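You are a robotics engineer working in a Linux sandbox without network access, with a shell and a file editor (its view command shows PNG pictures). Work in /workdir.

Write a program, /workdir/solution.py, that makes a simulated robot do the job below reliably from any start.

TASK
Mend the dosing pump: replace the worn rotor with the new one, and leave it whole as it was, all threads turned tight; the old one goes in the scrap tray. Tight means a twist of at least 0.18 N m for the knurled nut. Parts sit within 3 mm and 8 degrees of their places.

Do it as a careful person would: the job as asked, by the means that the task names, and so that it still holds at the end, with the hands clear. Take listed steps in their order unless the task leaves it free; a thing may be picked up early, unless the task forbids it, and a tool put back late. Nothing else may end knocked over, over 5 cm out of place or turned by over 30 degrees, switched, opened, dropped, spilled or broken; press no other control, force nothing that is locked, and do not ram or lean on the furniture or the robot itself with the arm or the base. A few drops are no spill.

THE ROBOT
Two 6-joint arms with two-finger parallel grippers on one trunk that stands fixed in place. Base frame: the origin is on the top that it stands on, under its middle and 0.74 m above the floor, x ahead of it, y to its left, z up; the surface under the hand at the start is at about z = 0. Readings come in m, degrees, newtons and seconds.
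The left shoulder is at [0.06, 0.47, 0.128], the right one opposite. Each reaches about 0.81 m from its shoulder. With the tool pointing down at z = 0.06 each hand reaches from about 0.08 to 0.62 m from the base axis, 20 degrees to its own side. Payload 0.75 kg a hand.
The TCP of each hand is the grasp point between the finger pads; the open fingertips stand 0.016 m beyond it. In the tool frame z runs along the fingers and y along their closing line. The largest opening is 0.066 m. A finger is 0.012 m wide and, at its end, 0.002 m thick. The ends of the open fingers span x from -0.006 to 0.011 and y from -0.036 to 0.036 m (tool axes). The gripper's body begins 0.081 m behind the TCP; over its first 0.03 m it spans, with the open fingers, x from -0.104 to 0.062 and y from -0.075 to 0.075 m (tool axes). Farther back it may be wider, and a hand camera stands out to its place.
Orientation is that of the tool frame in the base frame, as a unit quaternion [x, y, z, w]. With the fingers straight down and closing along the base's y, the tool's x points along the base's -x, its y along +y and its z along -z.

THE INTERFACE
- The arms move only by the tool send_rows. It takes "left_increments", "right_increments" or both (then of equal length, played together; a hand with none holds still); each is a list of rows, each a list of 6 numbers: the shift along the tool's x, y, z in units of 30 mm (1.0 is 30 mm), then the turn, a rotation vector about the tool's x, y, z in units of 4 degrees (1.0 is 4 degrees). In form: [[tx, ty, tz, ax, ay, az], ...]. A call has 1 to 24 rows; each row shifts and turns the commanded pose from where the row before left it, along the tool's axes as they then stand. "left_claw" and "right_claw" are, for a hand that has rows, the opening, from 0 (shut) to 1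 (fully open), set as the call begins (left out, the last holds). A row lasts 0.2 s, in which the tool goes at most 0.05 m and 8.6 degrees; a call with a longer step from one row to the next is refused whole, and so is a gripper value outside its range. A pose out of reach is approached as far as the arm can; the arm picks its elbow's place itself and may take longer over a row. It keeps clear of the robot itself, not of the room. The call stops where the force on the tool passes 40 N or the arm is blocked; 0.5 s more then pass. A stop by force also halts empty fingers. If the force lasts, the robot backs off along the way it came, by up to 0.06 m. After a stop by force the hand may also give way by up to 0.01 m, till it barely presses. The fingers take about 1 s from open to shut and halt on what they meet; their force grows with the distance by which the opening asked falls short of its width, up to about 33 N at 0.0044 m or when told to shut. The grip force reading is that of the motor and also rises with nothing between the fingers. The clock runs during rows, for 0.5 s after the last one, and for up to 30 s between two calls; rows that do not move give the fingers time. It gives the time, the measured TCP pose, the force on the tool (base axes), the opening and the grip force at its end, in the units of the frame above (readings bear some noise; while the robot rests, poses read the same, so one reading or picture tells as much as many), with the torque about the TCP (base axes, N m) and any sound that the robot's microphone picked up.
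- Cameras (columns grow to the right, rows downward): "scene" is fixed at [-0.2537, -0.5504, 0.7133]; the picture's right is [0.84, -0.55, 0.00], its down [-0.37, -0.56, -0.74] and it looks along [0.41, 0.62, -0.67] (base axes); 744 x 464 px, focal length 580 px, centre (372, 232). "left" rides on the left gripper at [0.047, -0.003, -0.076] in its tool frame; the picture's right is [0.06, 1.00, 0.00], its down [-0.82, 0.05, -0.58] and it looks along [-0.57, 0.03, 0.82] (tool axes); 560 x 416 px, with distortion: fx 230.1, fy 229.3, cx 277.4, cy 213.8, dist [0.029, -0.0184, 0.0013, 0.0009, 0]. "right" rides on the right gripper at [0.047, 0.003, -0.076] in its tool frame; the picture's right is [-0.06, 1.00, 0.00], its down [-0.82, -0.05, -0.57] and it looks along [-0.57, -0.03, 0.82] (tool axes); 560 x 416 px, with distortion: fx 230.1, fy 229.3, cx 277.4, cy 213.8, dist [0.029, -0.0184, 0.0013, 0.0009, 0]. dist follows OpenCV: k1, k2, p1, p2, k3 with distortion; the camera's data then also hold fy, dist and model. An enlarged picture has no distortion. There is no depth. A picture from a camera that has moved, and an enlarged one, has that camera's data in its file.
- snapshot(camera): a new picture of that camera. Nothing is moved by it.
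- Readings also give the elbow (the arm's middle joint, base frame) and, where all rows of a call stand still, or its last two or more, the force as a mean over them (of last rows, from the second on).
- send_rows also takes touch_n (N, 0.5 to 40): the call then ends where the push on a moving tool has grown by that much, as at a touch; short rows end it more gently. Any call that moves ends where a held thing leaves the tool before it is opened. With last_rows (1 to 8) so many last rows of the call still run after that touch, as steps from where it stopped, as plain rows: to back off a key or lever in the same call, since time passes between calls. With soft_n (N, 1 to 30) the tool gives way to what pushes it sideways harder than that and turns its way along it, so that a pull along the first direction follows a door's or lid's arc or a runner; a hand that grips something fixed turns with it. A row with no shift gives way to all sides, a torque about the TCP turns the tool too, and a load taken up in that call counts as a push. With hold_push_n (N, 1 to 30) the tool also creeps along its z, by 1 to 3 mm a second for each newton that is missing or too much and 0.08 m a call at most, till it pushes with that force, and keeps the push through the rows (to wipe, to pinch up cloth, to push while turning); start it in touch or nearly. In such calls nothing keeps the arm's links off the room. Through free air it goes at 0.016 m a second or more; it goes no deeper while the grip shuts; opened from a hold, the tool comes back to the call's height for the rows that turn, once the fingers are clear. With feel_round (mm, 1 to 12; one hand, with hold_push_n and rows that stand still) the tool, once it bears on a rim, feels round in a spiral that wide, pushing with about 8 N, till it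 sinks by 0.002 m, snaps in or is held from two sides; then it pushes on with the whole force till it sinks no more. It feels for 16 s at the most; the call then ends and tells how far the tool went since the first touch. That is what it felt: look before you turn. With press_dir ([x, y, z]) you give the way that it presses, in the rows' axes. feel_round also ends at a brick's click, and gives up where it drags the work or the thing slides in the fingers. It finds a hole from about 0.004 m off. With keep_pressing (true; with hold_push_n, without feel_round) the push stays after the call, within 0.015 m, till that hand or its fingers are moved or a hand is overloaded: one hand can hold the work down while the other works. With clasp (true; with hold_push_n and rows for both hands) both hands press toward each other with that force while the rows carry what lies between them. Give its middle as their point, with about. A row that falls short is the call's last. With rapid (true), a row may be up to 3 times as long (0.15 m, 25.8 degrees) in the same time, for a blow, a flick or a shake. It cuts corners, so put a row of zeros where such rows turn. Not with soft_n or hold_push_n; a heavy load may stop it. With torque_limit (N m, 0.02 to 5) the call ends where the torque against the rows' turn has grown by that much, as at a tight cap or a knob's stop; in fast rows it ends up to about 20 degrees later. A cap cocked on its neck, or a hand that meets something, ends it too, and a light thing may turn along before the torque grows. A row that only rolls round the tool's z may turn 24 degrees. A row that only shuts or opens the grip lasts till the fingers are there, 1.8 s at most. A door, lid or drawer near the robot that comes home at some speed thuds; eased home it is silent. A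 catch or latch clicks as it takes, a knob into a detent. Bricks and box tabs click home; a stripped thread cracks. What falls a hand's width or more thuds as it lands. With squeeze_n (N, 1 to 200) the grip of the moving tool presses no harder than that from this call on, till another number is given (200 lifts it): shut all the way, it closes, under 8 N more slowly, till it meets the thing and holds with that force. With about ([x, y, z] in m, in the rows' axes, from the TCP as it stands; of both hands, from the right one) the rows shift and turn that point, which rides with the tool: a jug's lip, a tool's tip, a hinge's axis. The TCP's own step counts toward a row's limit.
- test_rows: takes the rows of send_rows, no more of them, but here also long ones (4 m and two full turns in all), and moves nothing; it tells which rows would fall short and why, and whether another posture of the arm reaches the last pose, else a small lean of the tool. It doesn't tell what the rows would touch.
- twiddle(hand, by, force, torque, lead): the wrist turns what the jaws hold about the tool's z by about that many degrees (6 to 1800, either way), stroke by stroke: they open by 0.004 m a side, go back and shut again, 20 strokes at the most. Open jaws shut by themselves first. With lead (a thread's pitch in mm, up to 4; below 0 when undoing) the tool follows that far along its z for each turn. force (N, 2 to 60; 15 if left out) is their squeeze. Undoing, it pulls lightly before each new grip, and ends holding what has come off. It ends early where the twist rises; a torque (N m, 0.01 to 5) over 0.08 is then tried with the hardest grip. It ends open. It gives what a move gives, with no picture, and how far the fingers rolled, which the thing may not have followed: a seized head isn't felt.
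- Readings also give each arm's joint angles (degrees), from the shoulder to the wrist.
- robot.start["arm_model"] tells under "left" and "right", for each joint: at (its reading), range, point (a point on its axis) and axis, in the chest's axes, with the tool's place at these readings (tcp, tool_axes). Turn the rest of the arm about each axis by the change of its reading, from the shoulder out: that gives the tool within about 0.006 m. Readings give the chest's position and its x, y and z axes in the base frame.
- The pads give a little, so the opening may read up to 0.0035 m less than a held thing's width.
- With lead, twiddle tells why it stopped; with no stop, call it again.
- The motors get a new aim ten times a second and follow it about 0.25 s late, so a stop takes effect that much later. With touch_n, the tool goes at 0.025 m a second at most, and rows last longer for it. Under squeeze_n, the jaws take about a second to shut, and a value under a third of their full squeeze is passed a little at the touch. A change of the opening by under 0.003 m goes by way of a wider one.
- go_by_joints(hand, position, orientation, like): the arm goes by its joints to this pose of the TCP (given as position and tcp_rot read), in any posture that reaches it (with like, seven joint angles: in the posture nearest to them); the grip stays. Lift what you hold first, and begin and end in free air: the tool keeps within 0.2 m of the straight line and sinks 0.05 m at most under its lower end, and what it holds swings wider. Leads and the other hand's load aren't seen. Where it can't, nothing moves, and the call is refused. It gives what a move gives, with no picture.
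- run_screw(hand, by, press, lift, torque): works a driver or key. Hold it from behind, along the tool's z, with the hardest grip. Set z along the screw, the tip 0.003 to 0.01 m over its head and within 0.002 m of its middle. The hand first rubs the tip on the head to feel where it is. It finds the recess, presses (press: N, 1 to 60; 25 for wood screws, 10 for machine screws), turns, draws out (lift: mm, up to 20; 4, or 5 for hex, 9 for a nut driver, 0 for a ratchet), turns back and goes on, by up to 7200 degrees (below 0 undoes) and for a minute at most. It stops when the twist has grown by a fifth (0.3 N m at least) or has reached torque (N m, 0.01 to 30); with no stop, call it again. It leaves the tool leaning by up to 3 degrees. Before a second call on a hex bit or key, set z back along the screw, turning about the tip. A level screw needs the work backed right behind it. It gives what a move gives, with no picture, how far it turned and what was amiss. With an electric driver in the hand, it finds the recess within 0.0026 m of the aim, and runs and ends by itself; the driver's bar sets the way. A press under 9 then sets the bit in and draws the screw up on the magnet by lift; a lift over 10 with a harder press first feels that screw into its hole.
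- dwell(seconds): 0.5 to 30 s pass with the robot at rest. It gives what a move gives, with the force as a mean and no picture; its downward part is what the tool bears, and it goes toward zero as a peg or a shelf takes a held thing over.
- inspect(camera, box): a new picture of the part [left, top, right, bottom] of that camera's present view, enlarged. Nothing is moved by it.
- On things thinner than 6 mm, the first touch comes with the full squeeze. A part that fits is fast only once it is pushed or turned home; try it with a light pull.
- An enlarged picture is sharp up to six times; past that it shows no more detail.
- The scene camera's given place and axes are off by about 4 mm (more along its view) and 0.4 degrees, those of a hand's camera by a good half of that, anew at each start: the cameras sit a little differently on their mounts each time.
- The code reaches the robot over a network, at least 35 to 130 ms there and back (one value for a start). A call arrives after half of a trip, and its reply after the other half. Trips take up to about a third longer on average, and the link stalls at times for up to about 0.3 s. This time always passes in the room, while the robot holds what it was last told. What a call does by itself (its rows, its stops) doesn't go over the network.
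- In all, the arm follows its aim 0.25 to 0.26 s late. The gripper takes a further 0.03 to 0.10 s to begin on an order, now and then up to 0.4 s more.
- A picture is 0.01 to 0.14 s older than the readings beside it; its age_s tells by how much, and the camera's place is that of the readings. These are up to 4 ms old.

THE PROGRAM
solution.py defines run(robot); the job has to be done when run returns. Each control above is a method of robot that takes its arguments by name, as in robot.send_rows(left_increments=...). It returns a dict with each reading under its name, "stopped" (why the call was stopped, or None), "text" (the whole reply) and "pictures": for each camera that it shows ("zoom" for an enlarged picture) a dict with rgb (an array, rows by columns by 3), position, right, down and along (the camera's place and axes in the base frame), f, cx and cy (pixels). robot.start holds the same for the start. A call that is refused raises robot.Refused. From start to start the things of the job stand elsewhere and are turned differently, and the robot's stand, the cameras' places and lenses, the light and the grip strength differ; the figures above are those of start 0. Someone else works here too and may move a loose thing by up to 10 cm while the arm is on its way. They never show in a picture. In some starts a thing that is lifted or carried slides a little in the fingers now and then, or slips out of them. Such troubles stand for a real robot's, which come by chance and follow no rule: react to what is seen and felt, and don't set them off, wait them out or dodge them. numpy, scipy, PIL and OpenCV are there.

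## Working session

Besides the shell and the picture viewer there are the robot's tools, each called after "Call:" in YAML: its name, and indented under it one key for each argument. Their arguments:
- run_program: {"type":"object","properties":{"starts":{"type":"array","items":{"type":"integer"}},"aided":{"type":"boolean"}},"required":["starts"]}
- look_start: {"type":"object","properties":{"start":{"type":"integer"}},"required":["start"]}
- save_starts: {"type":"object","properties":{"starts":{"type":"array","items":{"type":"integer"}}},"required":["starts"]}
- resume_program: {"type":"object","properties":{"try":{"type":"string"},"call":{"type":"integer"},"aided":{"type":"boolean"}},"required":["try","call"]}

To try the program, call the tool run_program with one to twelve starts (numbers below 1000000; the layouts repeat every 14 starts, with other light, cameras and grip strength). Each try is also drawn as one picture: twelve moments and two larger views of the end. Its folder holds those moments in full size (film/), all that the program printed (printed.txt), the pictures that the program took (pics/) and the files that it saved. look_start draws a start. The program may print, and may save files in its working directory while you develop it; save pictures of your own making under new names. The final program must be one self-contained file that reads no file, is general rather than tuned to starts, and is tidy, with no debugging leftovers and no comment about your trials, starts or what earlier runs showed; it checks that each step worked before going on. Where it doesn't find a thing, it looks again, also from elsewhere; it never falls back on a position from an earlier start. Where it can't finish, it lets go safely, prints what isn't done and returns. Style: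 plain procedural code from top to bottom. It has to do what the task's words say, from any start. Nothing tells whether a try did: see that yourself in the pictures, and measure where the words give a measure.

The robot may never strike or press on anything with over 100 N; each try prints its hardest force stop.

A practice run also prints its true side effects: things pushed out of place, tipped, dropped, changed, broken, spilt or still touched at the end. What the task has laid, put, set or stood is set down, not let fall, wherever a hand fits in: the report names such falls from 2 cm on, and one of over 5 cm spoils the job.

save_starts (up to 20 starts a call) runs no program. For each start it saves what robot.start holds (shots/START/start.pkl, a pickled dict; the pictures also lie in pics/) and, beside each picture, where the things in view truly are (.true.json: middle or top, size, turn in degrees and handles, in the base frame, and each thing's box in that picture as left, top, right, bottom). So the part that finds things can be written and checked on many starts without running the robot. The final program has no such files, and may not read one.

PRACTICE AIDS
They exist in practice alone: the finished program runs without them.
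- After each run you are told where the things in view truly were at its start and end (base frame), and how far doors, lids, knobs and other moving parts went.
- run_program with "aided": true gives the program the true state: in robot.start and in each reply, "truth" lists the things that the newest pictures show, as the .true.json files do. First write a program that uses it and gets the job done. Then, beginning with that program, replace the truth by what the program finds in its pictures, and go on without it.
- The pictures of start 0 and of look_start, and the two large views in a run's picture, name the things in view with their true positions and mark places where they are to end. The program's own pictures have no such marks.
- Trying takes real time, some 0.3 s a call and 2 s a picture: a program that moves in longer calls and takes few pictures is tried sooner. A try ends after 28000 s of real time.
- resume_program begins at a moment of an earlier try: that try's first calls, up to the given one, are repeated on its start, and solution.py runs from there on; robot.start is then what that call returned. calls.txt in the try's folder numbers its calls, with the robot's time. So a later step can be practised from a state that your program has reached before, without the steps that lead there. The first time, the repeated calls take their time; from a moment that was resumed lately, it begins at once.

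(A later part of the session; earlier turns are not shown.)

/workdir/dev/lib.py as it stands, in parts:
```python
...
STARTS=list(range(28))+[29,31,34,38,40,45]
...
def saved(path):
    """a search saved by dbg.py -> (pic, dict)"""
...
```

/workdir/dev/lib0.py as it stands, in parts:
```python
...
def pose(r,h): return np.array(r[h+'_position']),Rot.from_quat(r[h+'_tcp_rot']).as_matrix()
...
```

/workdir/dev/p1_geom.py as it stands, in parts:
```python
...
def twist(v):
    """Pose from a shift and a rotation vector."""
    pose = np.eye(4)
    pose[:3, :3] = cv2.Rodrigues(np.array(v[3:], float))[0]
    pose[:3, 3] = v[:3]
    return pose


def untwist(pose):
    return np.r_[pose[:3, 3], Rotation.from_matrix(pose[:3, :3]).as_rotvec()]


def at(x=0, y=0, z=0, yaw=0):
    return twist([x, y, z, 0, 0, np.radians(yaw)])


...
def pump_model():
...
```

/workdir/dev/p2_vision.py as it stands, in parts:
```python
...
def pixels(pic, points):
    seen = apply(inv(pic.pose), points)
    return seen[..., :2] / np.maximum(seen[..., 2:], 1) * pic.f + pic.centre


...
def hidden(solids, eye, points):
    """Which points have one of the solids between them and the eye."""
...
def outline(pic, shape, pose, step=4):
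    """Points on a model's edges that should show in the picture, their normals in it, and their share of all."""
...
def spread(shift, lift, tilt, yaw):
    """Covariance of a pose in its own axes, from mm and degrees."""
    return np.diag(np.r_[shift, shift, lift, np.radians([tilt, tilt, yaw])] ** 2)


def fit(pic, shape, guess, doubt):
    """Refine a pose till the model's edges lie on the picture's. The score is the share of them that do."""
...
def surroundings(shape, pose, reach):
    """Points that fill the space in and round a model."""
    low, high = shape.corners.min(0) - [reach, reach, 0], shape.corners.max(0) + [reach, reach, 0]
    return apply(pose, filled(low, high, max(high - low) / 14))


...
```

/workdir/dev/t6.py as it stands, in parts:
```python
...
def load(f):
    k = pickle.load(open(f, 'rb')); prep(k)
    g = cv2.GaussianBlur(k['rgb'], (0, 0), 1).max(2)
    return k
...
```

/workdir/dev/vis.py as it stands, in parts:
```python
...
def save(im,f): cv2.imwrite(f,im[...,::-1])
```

```bash
cd /workdir; cat dev/dbg.py dev/lg.sh dev/lib.py dev/tt.py; cat dev/build.sh; ls runs | tail -20; ls runs/025_start5 runs/025_start5/o | head -60
```

```text
# ---------------------------------------------------------------- DEV ONLY
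import pickle, time, os, sys, traceback
np.set_printoptions(precision=1, suppress=True, linewidth=200)
D = Record(calls=0, n=0, reply=None, t0=time.time(), depth=0, log=open('log.txt', 'w'), last={}, step=0, resume=None, first=0, stop=99, cell=None, pics=0, piccall=0, clock=0)
TRUE = {'pump': 'dosing pump', 'leaflet': 'dosing pump leaflet', 'cover': 'pump cover', 'nut': 'knurled nut'}
def log(*a): print(f'#{D.calls} {D.clock:.0f}s', ' ' * D.depth, *a, file=D.log, flush=True)
def say(*a): log(*a); print(f'#{D.calls} {D.clock:.0f}s', *a, flush=True)
def fmt(T): return 'None' if T is None else f'[{T[0,3]:.1f} {T[1,3]:.1f} {T[2,3]:.1f} y{yaw_of(T):.1f} t{min(tilt_of(T),180-tilt_of(T)):.1f}]'
def note_truth(r):
    for name in {t['name'] for t in r.get('truth') or []}:
        now = [t for t in r['truth'] if t['name'] == name and 'centre' in t]
        for t in now:
            old = D.last.setdefault(name, [])
            k = min(range(len(old)), key=lambda k: norm(np.subtract(old[k]['centre'], t['centre'])), default=None)
            d = 9 if k is None else norm(np.subtract(old[k]['centre'], t['centre']))
            if len(old) < len(now) and d > 0.01: old.append(t); continue
            if name in ('dosing pump', 'dosing pump leaflet', 'scrap tray', 'spares tray') and (d > 0.0025 or abs(t['yaw'] - old[k]['yaw']) > 2):
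                say('TRUTH MOVED', name, old[k]['centre'], old[k]['yaw'], '->', t['centre'], t['yaw'])
            old[k] = t
def off(thing, pose=None):
    pose = pose_of(thing) if pose is None else pose
    now = [t for t in D.reply.get('truth') or [] if t['name'] == TRUE.get(thing.name, thing.name) and 'centre' in t]
    if not now or pose is None: return ''
    c = apply(pose, np.array([0, 0, thing.shape.corners[:, 2].max() / 2]))
    t = min(now, key=lambda t: norm(np.array(t['centre']) * 1000 - c)); s = thing.symmetry if thing.name != 'pump' else 360
    return f'off{c - np.array(t["centre"]) * 1000} {(yaw_of(pose) - t["yaw"] + s / 2) % s - s / 2:.0f}' + (f' TRUE TILT {t["tilt"]}' if t['tilt'] > 2 else '')
class Spy:
    def __init__(s, robot): s.r = robot; s.start = robot.start; s.Refused = robot.Refused; D.reply = robot.start; note_truth(robot.start)
    def __getattr__(s, name):
        def f(**k):
            try: r = getattr(s.r, name)(**k)
            except s.Refused as e: say('REFUSED', name, str(e)[:300]); raise
            D.calls += 1; D.reply = r; D.clock = r.get("clock", D.clock)
            if r.get('pictures'): note_truth(r); D.pics += 1; D.piccall = D.calls
            extra = [l[:200] for l in r['text'].split('\n') if l and not l.startswith(('left_', 'right_', 'chest', 'clock', 'left joints', 'right joints', 'stops so far'))]
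            if name == 'send_rows':
                h = 'left' if 'left_increments' in k else 'right'
                log('.', h[0], len(k[h + '_increments']), {a: round(b, 2) for a, b in k.items() if 'incr' not in a} or '', 'pos', np.array(r[h + '_position']) * 1000, 'q', np.array(r[h + '_joint angles']), 'F', np.array(r[h + '_wrist_force']),
                    f"Mz {r[h + '_moment'][2]:.2f} o {r[h + '_opening'] * 1000:.1f}", [e for e in extra if not e.startswith('All ')] or '')
                if (r.get('stopped') and 'touch_n' not in k) or any('sound' in e.lower() or 'heard' in e.lower() for e in extra): say('STOP', h, [e[:110] for e in extra])
            return r
        return f
def overlay(pic, shape, pose, tag):
    im = (255 * (pic.rgb / 255) ** 0.8).astype(np.uint8).copy()
    for u in pixels(pic, outline(pic, shape, pose, 5)[0]).round().astype(int): im[u[1], u[0]] = (255, 0, 0); im[u[1], u[0] + 1] = (255, 0, 0)
    cv2.putText(im, f'{D.calls} {tag}', (4, 14), 0, 0.5, (0, 255, 0), 1)
    D.n += 1; os.makedirs('o', exist_ok=True); cv2.imwrite(f'o/{D.calls:04d}_{D.n:03d}.jpg', im[..., ::-1], [1, 88])
_search = search
def search(pic, shape, guesses, reach, doubt, keep=3):
    f = _search(pic, shape, guesses, reach, doubt, keep); D.found = f
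    thing = min((t for t in D.cell.things if t.shape is shape), key=lambda t: gap(pose_of(t), f.pose) if (t.on or t).pose is not None else 50, default=None)
    name = thing.name if thing else 'foot' if shape is TRUNK_FOOT else 'fingers'
    overlay(pic, shape, f.pose, f'{name} {f.score:.2f}')
    pickle.dump(dict(n=D.pics, call=D.piccall, name=name, pose=pic.pose, f=pic.f, centre=pic.centre, hiders=pic.hiders, guesses=guesses, reach=reach, doubt=doubt, keep=keep, found=vars(f), truth=D.reply.get('truth')), open(f'o/{D.calls:04d}_{D.n:03d}.pkl', 'wb'))
    d = untwist(inv(guesses[0]) @ f.pose)
    log(f'see {name} {f.score:.2f}/{f.share:.2f}', fmt(f.pose), 'moved', d[:3], np.degrees(d[3:]), off(thing, f.pose) if thing else '')
    return f
def brief(x):
    if isinstance(x, Record): return getattr(x, 'name', 'cell' if hasattr(x, 'robot') else fmt(getattr(x, 'pose', None)))
    if isinstance(x, np.ndarray): return fmt(x) if x.shape == (4, 4) else str(x) if x.size < 7 else '..'
    if isinstance(x, float): return f'{x:.2f}'
    if isinstance(x, (list, tuple)): return '(' + ' '.join(brief(y) for y in x[:4]) + ')'
    return '' if callable(x) else str(x)
def traced(name, after=None, before=True):
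    f = globals().get(name)
    if f is None: return
    def g(*a, **k):
        if before: log('>', name, *[brief(x) for x in a if not hasattr(x, 'robot')])
        D.depth += 1
        try: r = f(*a, **k)
        finally: D.depth -= 1
        if after: log('<', name, after(r, *a))
        return r
    g.__name__ = name; globals()[name] = g
for n in 'calibrate take put_down insert check_seated unscrew tighten travel take_stock find_again upright'.split(): traced(n)
traced('find', lambda r, cell, t, *a: f'{r} {fmt(t.pose)}')
traced('measure_hand', lambda r, h, *a: f'{r} err {np.degrees(h.error[:6])} {h.error[6:]} pump {fmt(h.cell.pump.pose)} {off(h.cell.pump)}', False)
traced('measure_mount', lambda r, h: f'{r} {h.mount[:3, 3]}', False)
traced('check_grasp', lambda r, h: f'grasp {untwist(h.part.pose @ h.grip.pose) * [1, 1, 1, 57.3, 57.3, 57.3]}', False)
traced('settle', lambda r, h, g, *a: f'miss {untwist(inv(g) @ h.pose) * [1, 1, 1, 57.3, 57.3, 57.3]}', False)
traced('move', lambda r, h, g, *a: f'{fmt(h.pose)} for {fmt(g)}' + (f' part {fmt(pose_of(h.part))}' if h.part else ''), False)
traced('stroke', lambda r, h, n, *a: f'{r * 360:.0f} deg z {n.pose[2, 3]:.2f} twist {h.twist:.2f} wrist {wrist_angle(h):.0f}', False)
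traced('plan', lambda r, *a: brief(r) if r else None, False)
traced('go_to_nut', lambda r, *a: brief(r))
def save_state(cell):
    ref = lambda x: None if x is None else [k for k, t in enumerate(cell.things + cell.hands) if t is x][0]
    plain = lambda r: {k: v for k, v in vars(r).items() if isinstance(v, (np.ndarray, bool, int, float, type(None)))}
    pickle.dump(([(plain(t), ref(t.on)) for t in cell.things], [(plain(h), ref(h.part), h.grip) for h in cell.hands], D.calls, D.step), open(f'ck{D.step}.pkl', 'wb'))
def load_state(cell, path):
    things, hands, D.calls, D.first = pickle.load(open(path, 'rb')); every = cell.things + cell.hands
    for t, (v, on) in zip(cell.things, things): vars(t).update(v); t.on = None if on is None else every[on]
    for h, (v, part, grip) in zip(cell.hands, hands): vars(h).update(v); h.part = None if part is None else every[part]; h.grip = grip; note(h, cell.robot.start)
_persist = persist
class Enough(BaseException): pass
def persist(cell, step, *details):
    D.cell = cell
    if D.step == 0 and D.resume: load_state(cell, D.resume)
    if D.step >= D.stop: raise Enough
    if D.step >= D.first:
        save_state(cell); say(f'STEP {D.step}', step.__name__, brief(details[0]) if details else '', f'real {time.time() - D.t0:.0f}')
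        def watched(*a):
            try: return step(*a)
            except Trouble as e:
                say('TROUBLE', e, '@', ' '.join(f.name for f in traceback.extract_tb(e.__traceback__)[1:] if f.name != 'g'))
                if 'truth' in cell.robot.start:
                    r = cell.robot.snapshot(camera='scene'); log('TRUTH', [(t['name'], t['centre'], t['yaw'], t['tilt']) for t in r['truth'] if 'centre' in t])
                raise
        _persist(cell, watched, *details)
    D.step += 1
_run = run
def run(robot):
    try: _run(Spy(robot))
    except Enough: pass
    say(f'END pics {D.pics} real {time.time() - D.t0:.0f}')
#!/bin/bash
# lg.sh run from to [pattern-to-drop]
awk -F'[# ]' -v a=$2 -v b=$3 '$2>=a && $2<=b' /workdir/runs/$1/log.txt | grep -v "${4:- \. [lr] \|< move\|measure_hand}" | sed 's/  */ /g; s/\[ /[/g' | cut -c1-${W:-150}
import glob,json,pickle,time
for f in sorted(glob.glob('/workdir/dev/p[0-9]_*.py')): exec(compile(open(f).read(),f,'exec'))
np.set_printoptions(precision=2, suppress=True, linewidth=170)
STARTS=list(range(28))+[29,31,34,38,40,45]
def shot(s): return pickle.load(open(f'/workdir/shots/{s}/start.pkl','rb'))
def layout(s):
    out={}
    for k in STARTS:
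        if k%14==s%14:
            for cam in ('scene','left','right'):
                for t in json.load(open(f'/workdir/shots/{k}/pics/000_{cam}.true.json'))['things']:
                    if 'centre' in t: out[t['name']]=at(t['centre'][0]*1000,t['centre'][1]*1000,t['foot_top_z'][0]*1000,t['yaw'])
    return out
def draw(im,pic,shape,pose,col=(255,0,0),k=1):
    for a,b in pixels(pic,apply(pose,shape.ends)): cv2.line(im,tuple(((a+.5)*k).round().astype(int).tolist()),tuple(((b+.5)*k).round().astype(int).tolist()),col,1)
def fmt(T): return f'[{T[0,3]:.1f} {T[1,3]:.1f} {T[2,3]:.1f} yaw {yaw_of(T):.1f} tilt {min(tilt_of(T),180-tilt_of(T)):.1f}]'
_layout=layout
def layout(s):
    out=_layout(s); k=s%14
    if k==6: out['spares tray']=at(73,176,0,-94); out['scrap tray']=at(243,-354,0,-118)
    if k in(3,6,10,12): out['dosing pump leaflet']={3:at(-187,80,0,94),6:at(384,-10,0,-88),10:at(-179,10,0,90),12:at(-160,80,0,89)}[k]
    return out
PARKED=[3,6,8,9,10,15,23,26]
def parked(s,cam):
    d=pickle.load(open(f'/workdir/runs/022_start{s}/parked.pkl','rb')); p=d[cam]; pic=prepared(p,camera_pose(p))
    if cam!='scene': pic.hiders=placed(model(hiders=finger_corners(66,75,3)),d[cam+'_tool'])
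    return pic
def saved(path):
    """a search saved by dbg.py -> (pic, dict)"""
    import os
    from PIL import Image
    d=pickle.load(open(path,'rb')); run=os.path.dirname(os.path.dirname(os.path.abspath(path)))
    fs=sorted((f for f in glob.glob(run+'/pics/*.png') if not os.path.basename(f).startswith('000')),key=lambda f:int(os.path.basename(f).split('_')[0]))
    rgb=np.array(Image.open(fs[d['n']-1]).convert('RGB'))
    pic=prepared(dict(rgb=rgb,f=d['f'],cx=d['centre'][0]+.5,cy=d['centre'][1]+.5),d['pose']); pic.hiders=d['hiders']
    return pic,d
import pickle,glob,sys
for run in sys.argv[2:]:
    last={}
    for f in sorted(glob.glob(f'/workdir/runs/{run}/o/*.pkl')):
        d=pickle.load(open(f,'rb'))
        for t in d['truth'] or []:
            if t['name']==sys.argv[1] and 'centre' in t:
                v=(t['centre'],t['yaw'],t['tilt'])
                if v!=last.get(0): print(run,d['call'],v,'(last seen',last.get(1),')')
                last[0]=v; last[1]=d['call']
#!/bin/bash
cd /workdir/dev; cat p[0-9]_*.py "$@" > ../solution.py; python3 -m py_compile ../solution.py
022_start6
022_start8
022_start9
023_start0
024_start1
024_start12
024_start3
024_start6
025_start1
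025_start10
025_start11
025_start12
025_start13
025_start2
025_start3
025_start4
025_start5
025_start7
025_start8
025_start9
runs/025_start5:
calls.txt
ck0.pkl
ck1.pkl
ck2.pkl
film
film.png
log.txt
o
pics
printed.txt
solution.py

runs/025_start5/o:
0003_001.jpg
0003_001.pkl
0005_002.jpg
0005_002.pkl
0006_003.jpg
0006_003.pkl
0007_004.jpg
0007_004.pkl
0008_005.jpg
0008_005.pkl
0010_006.jpg
0010_006.pkl
0011_007.jpg
0011_007.pkl
0012_008.jpg
0012_008.pkl
0013_009.jpg
0013_009.pkl
0015_010.jpg
0015_010.pkl
0017_011.jpg
0017_011.pkl
0019_012.jpg
0019_012.pkl
0024_013.jpg
0024_013.pkl
0025_014.jpg
0025_014.pkl
0026_015.jpg
0026_015.pkl
0029_016.jpg
0029_016.pkl
0036_017.jpg
0036_017.pkl
0037_018.jpg
0037_018.pkl
0041_019.jpg
0041_019.pkl
0046_020.jpg
0046_020.pkl
0052_021.jpg
0052_021.pkl
0056_022.jpg
0056_022.pkl
0061_023.jpg
0061_023.pkl
```

```bash
cd /workdir; for s in 1 5 8 9 11 12; do echo "== $s"; cut -c1-220 runs/025_start$s/printed.txt | grep -v '^$' | tail -22; done
```

```text
== 1
#0 0s STEP 0 survey  real 2
#25 83s STEP 1 set_aside nut real 441
#95 252s STEP 2 set_aside nut real 730
#174 400s STEP 3 set_aside cover real 965
#200 446s STEP 4 scrap worn rotor real 1034
#238 524s TROUBLE the worn rotor is not where it was @ scrap bring bring take see_standing
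#273 570s STEP 5 mount new rotor real 1233
#287 594s TROUBLE the fingers did not get hold of the new rotor @ mount bring take
#291 603s STOP left ['heard: thud']
#294 604s TROUBLE the new rotor is not where it was @ mount bring take see_standing
Not done: the new rotor is not where it was
#295 604s END pics 94 real 1283
== 5
#0 0s STEP 0 survey  real 1
#29 98s STEP 1 set_aside nut real 463
#119 277s STEP 2 set_aside nut real 767
#130 301s TROUBLE the pump is not where it was @ set_aside unscrew centre_on measure_at_pump
#223 506s TROUBLE the pump is not where it was @ set_aside unscrew centre_on measure_at_pump
Not done: the pump is not where it was
#224 506s END pics 107 real 1288
== 8
#0 0s STEP 0 survey  real 2
#16 9s STEP 1 set_aside nut real 260
#113 230s STEP 2 set_aside nut real 619
#206 433s STEP 3 set_aside cover real 950
#235 487s STEP 4 scrap worn rotor real 1028
#260 531s STEP 5 mount new rotor real 1096
#298 588s STEP 6 mount cover real 1183
#336 646s STEP 7 mount nut real 1265
#342 657s TROUBLE the nut is not where it was @ mount bring take see_standing
Not done: the nut is not to be seen
#480 846s END pics 189 real 1610
== 9
#0 0s STEP 0 survey  real 5
#31 102s STEP 1 set_aside nut real 503
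#116 303s STEP 2 set_aside nut real 863
#184 455s STEP 3 set_aside cover real 1093
#213 505s STEP 4 scrap worn rotor real 1159
#241 545s STEP 5 mount new rotor real 1216
#248 564s TROUBLE the new rotor is not where it was @ mount bring take see_standing
#261 577s TROUBLE the new rotor is not where it was @ mount bring take see_standing
Not done: the new rotor is not where it was
#262 577s END pics 87 real 1264
== 11
#0 0s STEP 0 survey  real 1
#17 8s STEP 1 set_aside nut real 256
#114 232s STEP 2 set_aside nut real 621
#174 374s TROUBLE the pump is not where it was @ set_aside unscrew centre_on measure_at_pump
Not done: the pump is not to be seen
#377 864s END pics 198 real 1925
== 12
#0 0s STEP 0 survey  real 4
#137 316s STEP 1 set_aside nut real 985
#213 468s STEP 2 set_aside nut real 1198
#313 661s STEP 3 set_aside cover real 1448
#313 661s TROUBLE no hand can take the cover to its place @ set_aside bring
#315 666s TROUBLE no hand can take the cover to its place @ set_aside bring
Not done: no hand can take the cover to its place
#316 666s END pics 147 real 1456
```

```bash
cd /workdir; W=200 dev/lg.sh 025_start5 119 150 "< move\| \. [lr] "; W=200 dev/lg.sh 025_start11 166 178 "< move\| \. [lr] "; ls runs/025_start5/o/01[23]*.jpg runs/025_start11/o/017*.jpg
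```

```text
#119 277s see nut 0.78/1.00 [259.7 -124.3 -0.0 y-72.3 t0.1] moved [-0.1 -0.2 -0. ] [0.1 0.1 -1.1] off[1.7 0.7 -0.3] -5
#119 277s STEP 2 set_aside nut real 767
#119 277s > unscrew nut
#119 277s > go_to_nut nut -1
#119 277s > calibrate left
#120 280s > travel left [141.7 45.1 156.0 y140.9 t0.0]
#120 280s > travel right [295.7 -579.8 300.0 y-25.0 t0.0]
#126 296s see pump 0.47/0.56 [155.9 1.5 0.7 y-71.6 t0.0] moved [-0.1 0.2 0.7] [0. -0. 0.6] off[2.9 0.5 0.7] 0
#126 296s < measure_hand True err [-1. -1. 0.1 2. -0.7 1.5] [0.1 0.6 -3.8] pump [155.7 1.4 0.0 y-72.1 t0.0] off[2.7 0.4 -0. ] -0
#128 300s < settle miss [-0.5 0.5 0.3 -0.1 -0.3 0. ]
#129 301s < go_to_nut (left 140 -140)
#130 301s see pump 0.35/0.51 [155.3 1.1 -0.9 y-71.4 t0.1] moved [0.2 -0.5 -0.9] [0. 0.1 0.6] off[2.4 -0. -0.9] 1
#130 301s < measure_hand False err [-1. -1. 0.1 2. -0.7 1.5] [0.1 0.6 -3.8] pump [155.7 1.4 0.0 y-72.1 t0.0] off[2.7 0.4 -0. ] -0
#130 301s TROUBLE the pump is not where it was @ set_aside unscrew centre_on measure_at_pump
#131 301s TRUTH [('dosing pump', [0.153, 0.001, 0.05], -72.0, 0), ('new rotor', [0.147, 0.226, 0.02], -155.0, 0), ('pump cover', [0.153, 0.001, 0.094], -72.0, 0), ('knurled nut', [0.139, 0.044, 0.104]
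#131 301s > take_stock
#132 305s > find_again pump
#132 305s > find pump [155.7 1.4] 140
#134 305s see pump 0.15/0.68 [79.1 22.8 -0.3 y10.4 t0.2] moved [-13.9 -2.7 -0.3] [-0.2 0.1 -6.3] off[-73.8 22. -0.3] 82
#135 305s see pump 0.13/0.90 [101.1 -10.6 -0.0 y62.9 t0.1] moved [-3. 5.9 -0. ] [0.1 0. 0.4] off[-51.8 -11.6 -0. ] 135
#136 305s see pump 0.15/0.60 [2.8 -1.1 -0.0 y-136.5 t0.1] moved [-4.4 15.4 -0. ] [0. -0.1 -174. ] off[-150.2 -2.1 -0. ] -65
#137 305s see pump 0.13/0.57 [58.3 41.2 -0.1 y64.6 t0.1] moved [-11.1 -5.2 -0.1] [0.1 0. 6.3] off[-94.6 40.1 -0.1] 137
#137 305s > travel left [155.7 29.4 200.0 y-0.0 t0.0]
#141 324s see pump 0.10/0.94 [134.0 84.6 -0.2 y-81.0 t0.1] moved [-8.5 9.9 -0.2] [-0.1 0.2 -172.7] off[-18.9 83.7 -0.2] -9
#142 324s see pump 0.12/0.90 [202.5 28.5 -0.9 y-2.7 t0.0] moved [-11.9 11.9 -0.9] [-0. 0.1 -177.7] off[49.5 27.5 -0.9] 69
#143 324s see pump 0.08/0.98 [143.3 -55.5 0.9 y99.7 t0.1] moved [-10.1 -6. 0.9] [0.1 -0. -0.3] off[-9.6 -56.5 0.9] 172
#145 324s see pump 0.14/0.71 [84.2 16.9 -0.1 y-159.3 t0.1] moved [-14.6 -8.6 -0.1] [0.1 -0.1 -175.9] off[-68.9 16. -0.1] -87
#146 324s see pump 0.13/0.96 [112.3 -19.8 0.0 y58.9 t0.1] moved [-6. -8.3 0. ] [-0.1 -0.1 -3.6] off[-40.8 -20.8 0. ] 131
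#147 324s see pump 0.18/0.67 [94.0 136.2 -0.0 y-93.7 t0.0] moved [3.2 -1.7 -0. ] [0. -0.1 -172.8] off[-59.1 135.2 -0. ] -22
#148 324s see pump 0.15/1.00 [145.0 -1.1 0.0 y-93.7 t0.2] moved [3.1 -13. 0. ] [0.1 -0.2 -177.1] off[-8.2 -2.1 0. ] -22
#148 324s > travel right [155.7 -26.6 200.0 y-0.0 t0.0]
#148 324s > travel left [280.1 470.1 300.0 y-0.0 t0.0]
#167 356s see pump 0.43/0.51 [153.9 19.6 -0.2 y-59.5 t0.0] moved [0.2 -0.1 -0.2] [-0. 0. -0.] off[0.9 -0.4 -0.2] 0
#167 356s < measure_hand True err [-0.4 0.7 -0.3 -3. -0.8 3.6] [-7.1 -1.3 -0.8] pump [153.9 19.7 0.0 y-59.5 t0.0] off[0.9 -0.3 0. ] 0
#168 358s < settle miss [0.1 0.5 -1.3 0.1 0.2 0.3]
#169 362s < stroke 278 deg z 94.00 twist -0.02 wrist -139
#171 366s see pump 0.43/0.51 [153.7 19.7 -0.2 y-59.5 t0.0] moved [-0.2 -0.2 -0.2] [-0. 0. -0.] off[0.7 -0.3 -0.2] 0
#171 366s < measure_hand True err [-0.5 0.7 -0.3 -3. -0.8 3.6] [-7.1 -1.2 -0.7] pump [153.8 19.6 0.0 y-59.5 t0.0] off[0.8 -0.4 0. ] 0
#171 366s < settle miss [-0.1 -0.4 -1.1 -0.1 0. -0. ]
#172 372s < stroke 278 deg z 94.00 twist -0.06 wrist -139
#174 374s see pump 0.40/0.66 [154.2 19.8 -0.1 y-59.4 t0.0] moved [0. 0.4 -0.1] [0. 0. 0.1] off[1.2 -0.2 -0.1] 1
#174 374s < measure_hand False err [-0.5 0.7 -0.3 -3. -0.8 3.6] [-7.1 -1.2 -0.7] pump [153.8 19.6 0.0 y-59.5 t0.0] off[0.8 -0.4 0. ] 0
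#174 374s TROUBLE the pump is not where it was @ set_aside unscrew centre_on measure_at_pump
#175 374s TRUTH [('dosing pump', [0.153, 0.02, 0.05], -60.0, 0), ('new rotor', [0.191, 0.245, 0.02], -132.0, 0), ('pump cover', [0.153, 0.02, 0.094], -60.0, 0), ('knurled nut', [0.13, 0.059, 0.11], -9
#175 374s > take_stock
#176 377s > find_again pump
#176 377s > find pump [153.8 19.6] 140
#178 377s see pump 0.17/0.87 [111.5 15.2 -0.2 y68.8 t0.2] moved [0.4 -1.6 -0.2] [-0.1 0.1 6.3] off[-41.6 -4.6 -0.2] 129
runs/025_start11/o/0171_042.jpg
runs/025_start11/o/0174_043.jpg
runs/025_start11/o/0178_044.jpg
runs/025_start11/o/0179_045.jpg
runs/025_start5/o/0126_037.jpg
runs/025_start5/o/0130_038.jpg
runs/025_start5/o/0134_039.jpg
runs/025_start5/o/0135_040.jpg
runs/025_start5/o/0136_041.jpg
runs/025_start5/o/0137_042.jpg
```

```bash
cd /workdir; cat mont.py; python3 mont.py /tmp/m.png 2 1 runs/025_start5/o/0126_037.jpg runs/025_start5/o/0130_038.jpg runs/025_start11/o/0171_042.jpg runs/025_start11/o/0174_043.jpg
```

```text
import sys
from PIL import Image
def mont(files,out,cols=2,scale=1.0):
    ims=[Image.open(f).convert('RGB') for f in files]
    if scale!=1: ims=[i.resize((int(i.width*scale),int(i.height*scale)),Image.LANCZOS) for i in ims]
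    w=max(i.width for i in ims);h=max(i.height for i in ims)
    rows=(len(ims)+cols-1)//cols
    W=Image.new('RGB',(w*cols,h*rows))
    for k,im in enumerate(ims): W.paste(im,((k%cols)*w,(k//cols)*h))
    W.save(out)
if __name__=='__main__':
    mont(sys.argv[4:],sys.argv[1],int(sys.argv[2]),float(sys.argv[3]))
```

View /tmp/m.png

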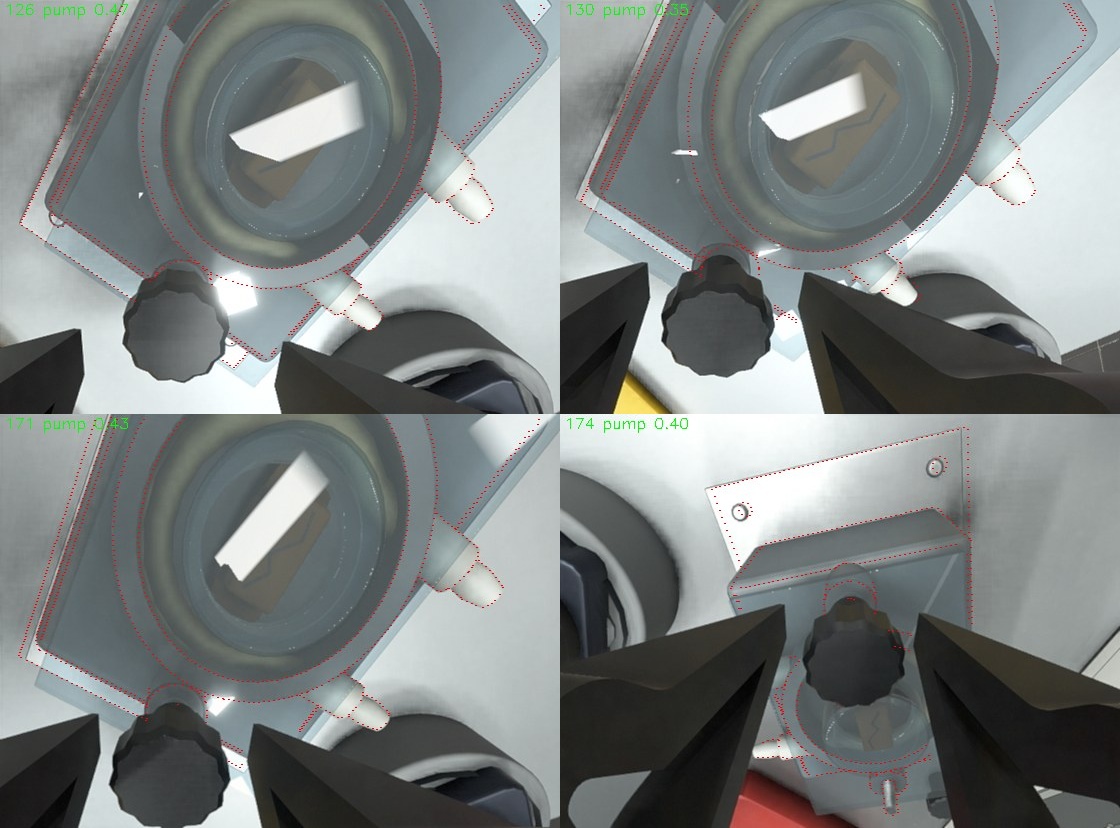

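```bash
cd /workdir/dev; cat > an1.py <<'E'
from lib import *
import sys
from PIL import Image
shape=pump_model()
ims=[]
for p in ['025_start11/o/0174_043','025_start5/o/0130_038']:
    pic,d=saved(f'/workdir/runs/{p}.pkl')
    print(np.sqrt(np.diag(d['doubt']))*[1,1,1,57,57,57], pic.f)
    f=fit(pic,shape,d['found']['pose'],spread(5,5,3,3))
    print(f.score, untwist(inv(d['found']['pose'])@f.pose)*[1,1,1,57,57,57])
    im=cv2.resize((255*(pic.rgb/255)**.7).astype(np.uint8),None,fx=2,fy=2,interpolation=cv2.INTER_CUBIC)
    for u in ((pixels(pic,outline(pic,shape,f.pose,4)[0])+.5)*2).astype(int): im[u[1]-1:u[1]+1,u[0]-1:u[0]+1]=(255,0,0)
    ims.append(im)
Image.fromarray(np.hstack([ims[0][:,200:900],ims[1][:,:1100]])).save('/tmp/m.png')
E
OMP_NUM_THREADS=1 python3 an1.py
```

```text
[1.35 1.48 0.68 0.13 0.14 1.21] 363.5
0.47211405610802987 [ 0.06 -2.67 -0.66 -1.79 -0.19 -0.05]
[1.48 1.29 0.8  0.1  0.17 1.08] 364.2
0.3990767822486789 [-0.36 -0.03 -0.9   0.23  0.78 -0.45]
```

View /tmp/m.png

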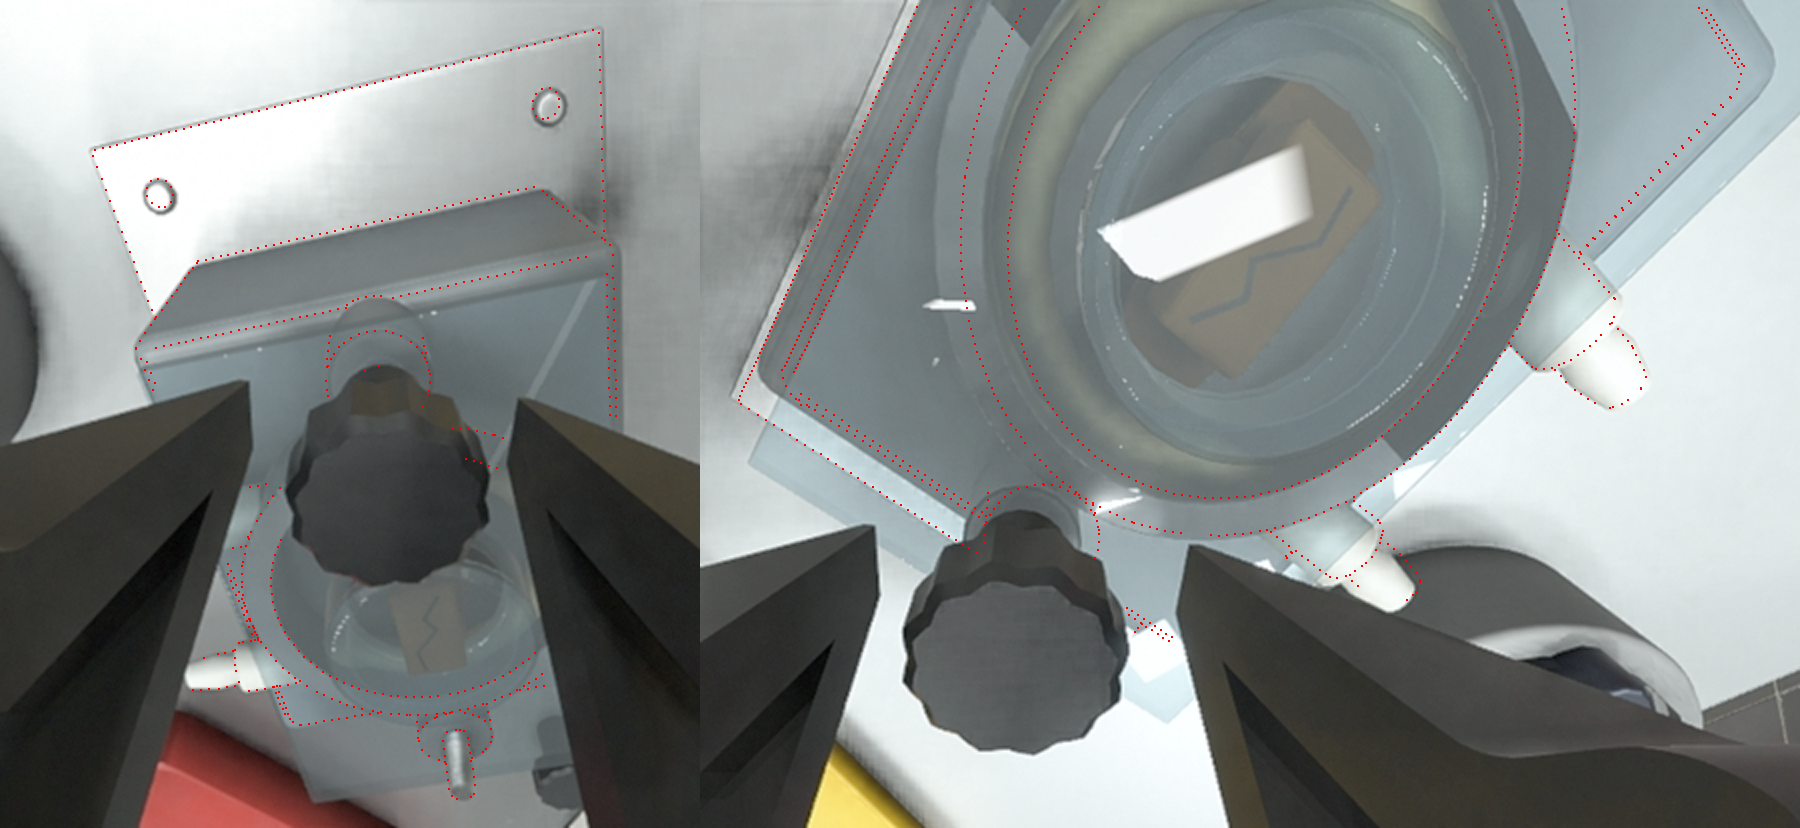

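```bash
cd /workdir/dev; cat > an2.py <<'E'
from lib import *
import sys
for s in range(14):
    out={}
    for k in STARTS:
        if k%14==s:
            for cam in ('scene','left','right'):
                for t in json.load(open(f'/workdir/shots/{k}/pics/000_{cam}.true.json'))['things']:
                    if 'size' in t: out[t['name']]=t['size']
    print(s,[out.get(n) for n in ('dosing pump','pump cover','new rotor','knurled nut')])
shape=pump_model()
rng=np.random.default_rng(0)
for p in ['025_start11/o/0174_043','025_start5/o/0130_038','025_start5/o/0126_037']:
    pic,d=saved(f'/workdir/runs/{p}.pkl')
    res=[]
    for i in range(60):
        g=d['found']['pose']@at(z=70)@twist(rng.normal(size=6)*[1.5,1.5,4,.02,.02,.02])@at(z=-70)
        f=fit(pic,shape,g,spread(10,10,5,5)); f=fit(pic,shape,f.pose,spread(10,10,5,5)); res.append(f)
    res.sort(key=lambda f:-f.score)
    for f in res[:3]: print(p,round(f.score,2), untwist(inv(d['found']['pose']@at(z=70))@f.pose@at(z=70))*[1,1,1,57,57,57])
E
OMP_NUM_THREADS=1 python3 an2.py; grep -h "see pump" /workdir/runs/025_start5/log.txt | head -30 | sed 's/  */ /g' | cut -c1-140
```

```text
0 [[0.17, 0.12, 0.1], [0.114, 0.076, 0.02], [0.043, 0.016, 0.031], [0.026, 0.026, 0.032]]
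1 [[0.17, 0.12, 0.1], [0.114, 0.076, 0.02], [0.043, 0.016, 0.031], [0.026, 0.026, 0.032]]
2 [[0.17, 0.12, 0.1], [0.114, 0.076, 0.02], [0.043, 0.016, 0.031], [0.026, 0.026, 0.032]]
3 [[0.17, 0.12, 0.1], [0.114, 0.076, 0.02], [0.043, 0.016, 0.031], [0.026, 0.026, 0.032]]
4 [[0.17, 0.12, 0.1], [0.114, 0.076, 0.02], [0.043, 0.016, 0.031], [0.026, 0.026, 0.032]]
5 [[0.17, 0.12, 0.1], [0.114, 0.076, 0.02], [0.043, 0.016, 0.031], [0.026, 0.026, 0.032]]
6 [[0.17, 0.12, 0.1], [0.114, 0.076, 0.02], [0.043, 0.016, 0.031], [0.026, 0.026, 0.032]]
7 [[0.17, 0.12, 0.1], [0.114, 0.076, 0.02], [0.043, 0.016, 0.031], [0.026, 0.026, 0.032]]
8 [[0.17, 0.12, 0.1], [0.114, 0.076, 0.02], [0.043, 0.016, 0.031], [0.026, 0.026, 0.032]]
9 [[0.17, 0.12, 0.1], [0.114, 0.076, 0.02], [0.043, 0.016, 0.031], [0.026, 0.026, 0.032]]
10 [[0.17, 0.12, 0.1], [0.114, 0.076, 0.02], [0.043, 0.016, 0.031], [0.026, 0.026, 0.032]]
11 [[0.17, 0.12, 0.1], [0.114, 0.076, 0.02], [0.043, 0.016, 0.031], [0.026, 0.026, 0.032]]
12 [[0.17, 0.12, 0.1], [0.114, 0.076, 0.02], [0.043, 0.016, 0.031], [0.026, 0.026, 0.032]]
13 [[0.17, 0.12, 0.1], [0.114, 0.076, 0.02], [0.043, 0.016, 0.031], [0.026, 0.026, 0.032]]
025_start11/o/0174_043 0.53 [-1.26 -0.25 -0.02 -2.07 -1.14 -0.1 ]
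025_start11/o/0174_043 0.53 [-1.26 -0.26 -0.03 -2.05 -1.13 -0.09]
025_start11/o/0174_043 0.53 [-1.26 -0.27 -0.03 -2.03 -1.13 -0.09]
025_start5/o/0130_038 0.58 [-0.25  2.29  2.89 -0.81 -0.35 -0.61]
025_start5/o/0130_038 0.58 [-0.25  2.29  2.87 -0.8  -0.34 -0.6 ]
025_start5/o/0130_038 0.58 [-0.25  2.29  2.9  -0.82 -0.35 -0.62]
025_start5/o/0126_037 0.62 [ 0.08  1.01  1.44 -0.94 -0.12 -0.07]
025_start5/o/0126_037 0.62 [ 0.08  1.    1.44 -0.93 -0.12 -0.07]
025_start5/o/0126_037 0.61 [ 0.09  1.01  1.43 -0.93 -0.12 -0.07]
#10 10s see pump 0.45/0.98 [155.6 2.4 -2.1 y108.2 t0.8] moved [ 5.7 -6.9 -2.1] [-0.8 0.1 -0.2] off[ 2. 1.3 -2.1] -180
#11 10s see pump 0.12/1.00 [75.5 -274.9 0.3 y10.5 t0.1] moved [ 9.3 -15.7 0.3] [-0. -0. 2.2] off[ -77.6 -275.9 0.3] 83
#12 10s see pump 0.13/0.89 [48.1 -59.5 0.2 y12.9 t0.1] moved [10.9 4.7 0.2] [-0. -0.1 0.4] off[-105. -60.5 0.2] 85
#13 10s see pump 0.20/0.67 [76.3 16.4 0.1 y12.1 t0.1] moved [-9.4 -7.9 0.1] [-0.1 -0. 3.8] off[-76.8 15.5 0.1] 84
#25 63s see pump 0.58/0.85 [160.9 8.0 -1.5 y105.4 t2.4] moved [-2.6 -0.7 -1.9] [2.5 4.3 3.3] off[ 6.3 5.6 -1.6] 177
#26 63s see pump 0.66/0.86 [160.3 8.4 -4.2 y-74.6 t2.5] moved [-11.9 11.6 -2.7] [6.7 6.8 3.2] off[ 5.9 5.8 -4.2] -3
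#37 120s see pump 0.68/0.89 [160.5 -0.1 0.8 y-70.9 t1.9] moved [-3.1 9.5 1.3] [6.4 4.3 6.7] off[ 5.9 -0.7 0.8] 1
#41 138s see pump 0.58/0.50 [155.4 3.5 1.4 y-72.0 t0.1] moved [-1.1 0.1 1.4] [ 0. 0.1 -0.1] off[2.4 2.4 1.4] 0
#46 144s see pump 0.50/0.44 [156.3 2.2 0.0 y-71.8 t0.0] moved [0.5 0.7 0. ] [0. 0. 0.1] off[3.3 1.1 0. ] 0
#52 156s see pump 0.52/0.43 [156.4 2.2 0.6 y-72.3 t0.1] moved [0.1 0.4 0.6] [ 0. 0.1 -0.5] off[3.3 1.2 0.6] -0
#56 167s see pump 0.53/0.45 [156.0 1.9 -0.3 y-72.3 t0.0] moved [ 0.2 -0.1 -0.3] [ 0. 0. -0.] off[ 3. 0.9 -0.3] -0
#61 177s see pump 0.53/0.44 [156.4 2.3 0.1 y-72.3 t0.1] moved [-0.2 0.5 0.1] [0. 0. 0.1] off[3.4 1.2 0.1] -0
#66 188s see pump 0.53/0.44 [155.8 1.7 -0.1 y-72.2 t0.0] moved [ 0.2 -0.5 -0.1] [0. 0. 0.1] off[ 2.8 0.7 -0.1] -0
#70 198s see pump 0.47/0.47 [155.9 1.9 -0.4 y-72.2 t0.0] moved [-0.2 -0.1 -0.4] [ 0. -0. 0.1] off[ 2.9 0.9 -0.4] -0
#74 208s see pump 0.52/0.46 [156.0 1.6 -0.0 y-72.2 t0.0] moved [ 0.4 0. -0. ] [ 0. -0. -0.] off[ 3. 0.6 -0. ] -0
#80 220s see pump 0.50/0.46 [155.9 1.7 0.2 y-72.4 t0.1] moved [ 0. -0. 0.2] [ 0.1 0. -0.2] off[2.9 0.6 0.2] -0
#86 232s see pump 0.50/0.44 [155.4 2.3 0.5 y-71.7 t0.1] moved [-0.8 -0.2 0.5] [0. 0.1 0.7] off[2.4 1.2 0.5] 0
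#92 242s see pump 0.57/0.59 [155.9 0.7 -0.7 y-72.4 t0.1] moved [ 1.1 -0. -0.7] [-0. -0.1 -0.6] off[ 2.9 -0.2 -0.7] -0
#98 250s see pump 0.57/0.75 [155.3 1.3 -0.4 y-72.1 t0.0] moved [-0.1 -0.3 -0.4] [-0. -0. 0.] off[ 2.3 0.4 -0.4] -0
#101 253s see pump 0.61/0.67 [155.7 1.5 -0.1 y-72.3 t0.0] moved [-0.1 0.1 -0.1] [-0. 0. -0.1] off[ 2.7 0.5 -0.1] -0
#106 257s see pump 0.65/0.59 [156.0 1.2 -0.3 y-72.2 t0.0] moved [ 0.3 0.3 -0.3] [-0. -0. 0.] off[ 3. 0.2 -0.3] -0
#126 296s see pump 0.47/0.56 [155.9 1.5 0.7 y-71.6 t0.0] moved [-0.1 0.2 0.7] [ 0. -0. 0.6] off[2.9 0.5 0.7] 0
#130 301s see pump 0.35/0.51 [155.3 1.1 -0.9 y-71.4 t0.1] moved [ 0.2 -0.5 -0.9] [0. 0.1 0.6] off[ 2.4 -0. -0.9] 1
#134 305s see pump 0.15/0.68 [79.1 22.8 -0.3 y10.4 t0.2] moved [-13.9 -2.7 -0.3] [-0.2 0.1 -6.3] off[-73.8 22. -0.3] 82
#135 305s see pump 0.13/0.90 [101.1 -10.6 -0.0 y62.9 t0.1] moved [-3. 5.9 -0. ] [0.1 0. 0.4] off[-51.8 -11.6 -0. ] 135
#136 305s see pump 0.15/0.60 [2.8 -1.1 -0.0 y-136.5 t0.1] moved [-4.4 15.4 -0. ] [ 0. -0.1 -174. ] off[-150.2 -2.1 -0. ] -65
#137 305s see pump 0.13/0.57 [58.3 41.2 -0.1 y64.6 t0.1] moved [-11.1 -5.2 -0.1] [0.1 0. 6.3] off[-94.6 40.1 -0.1] 137
#141 324s see pump 0.10/0.94 [134.0 84.6 -0.2 y-81.0 t0.1] moved [-8.5 9.9 -0.2] [ -0.1 0.2 -172.7] off[-18.9 83.7 -0.2] -9
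#142 324s see pump 0.12/0.90 [202.5 28.5 -0.9 y-2.7 t0.0] moved [-11.9 11.9 -0.9] [ -0. 0.1 -177.7] off[49.5 27.5 -0.9] 69
#143 324s see pump 0.08/0.98 [143.3 -55.5 0.9 y99.7 t0.1] moved [-10.1 -6. 0.9] [ 0.1 -0. -0.3] off[ -9.6 -56.5 0.9] 172
```

```bash
cd /workdir/dev
cat > an3.py <<'E'
from lib import *
import sys,os
shape=pump_model()
rng=np.random.default_rng(0)
out=[]
files=[]
for s in range(14):
    for f in sorted(glob.glob(f'/workdir/runs/025_start{s}/o/*.pkl')):
        d=pickle.load(open(f,'rb'))
        if d['name']=='pump' and d['reach']==8: files.append(f)
print(len(files))
part=int(sys.argv[1])
for p in files[part::2]:
    pic,d=saved(p)
    hiders=[h for h in pic.hiders if hidden([h],pic.pose[:3,3],surroundings(shape,d['guesses'][0],8)).any()]; pic.hiders=hiders
    best=fit(pic,shape,d['found']['pose'],spread(10,10,5,5))
    for i in range(10):
        g=best.pose@at(z=70)@twist(rng.normal(size=6)*[1.2,1.2,2.5,.02,.02,.015])@at(z=-70)
        f=fit(pic,shape,g,spread(10,10,5,5))
        if f.score>best.score: best=f
    cov=[t for t in d['truth'] if t['name']=='pump cover' and 'centre' in t and abs(t['centre'][2]-.094)<.003]
    out.append((p,best.pose,best.score,d['found']['score'],bool(cov),untwist(inv(d['found']['pose']@at(z=90))@best.pose@at(z=90))*[1,1,1,57,57,57]))
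pickle.dump(out,open(f'/tmp/pumpfits{part}.pkl','wb'))
E
export OMP_NUM_THREADS=1; time (python3 an3.py 0 & python3 an3.py 1; wait)
```

```text
Still running in the background as job /tmp/bash_jobs.1000/20eed52095d6 (pid 5175).
```

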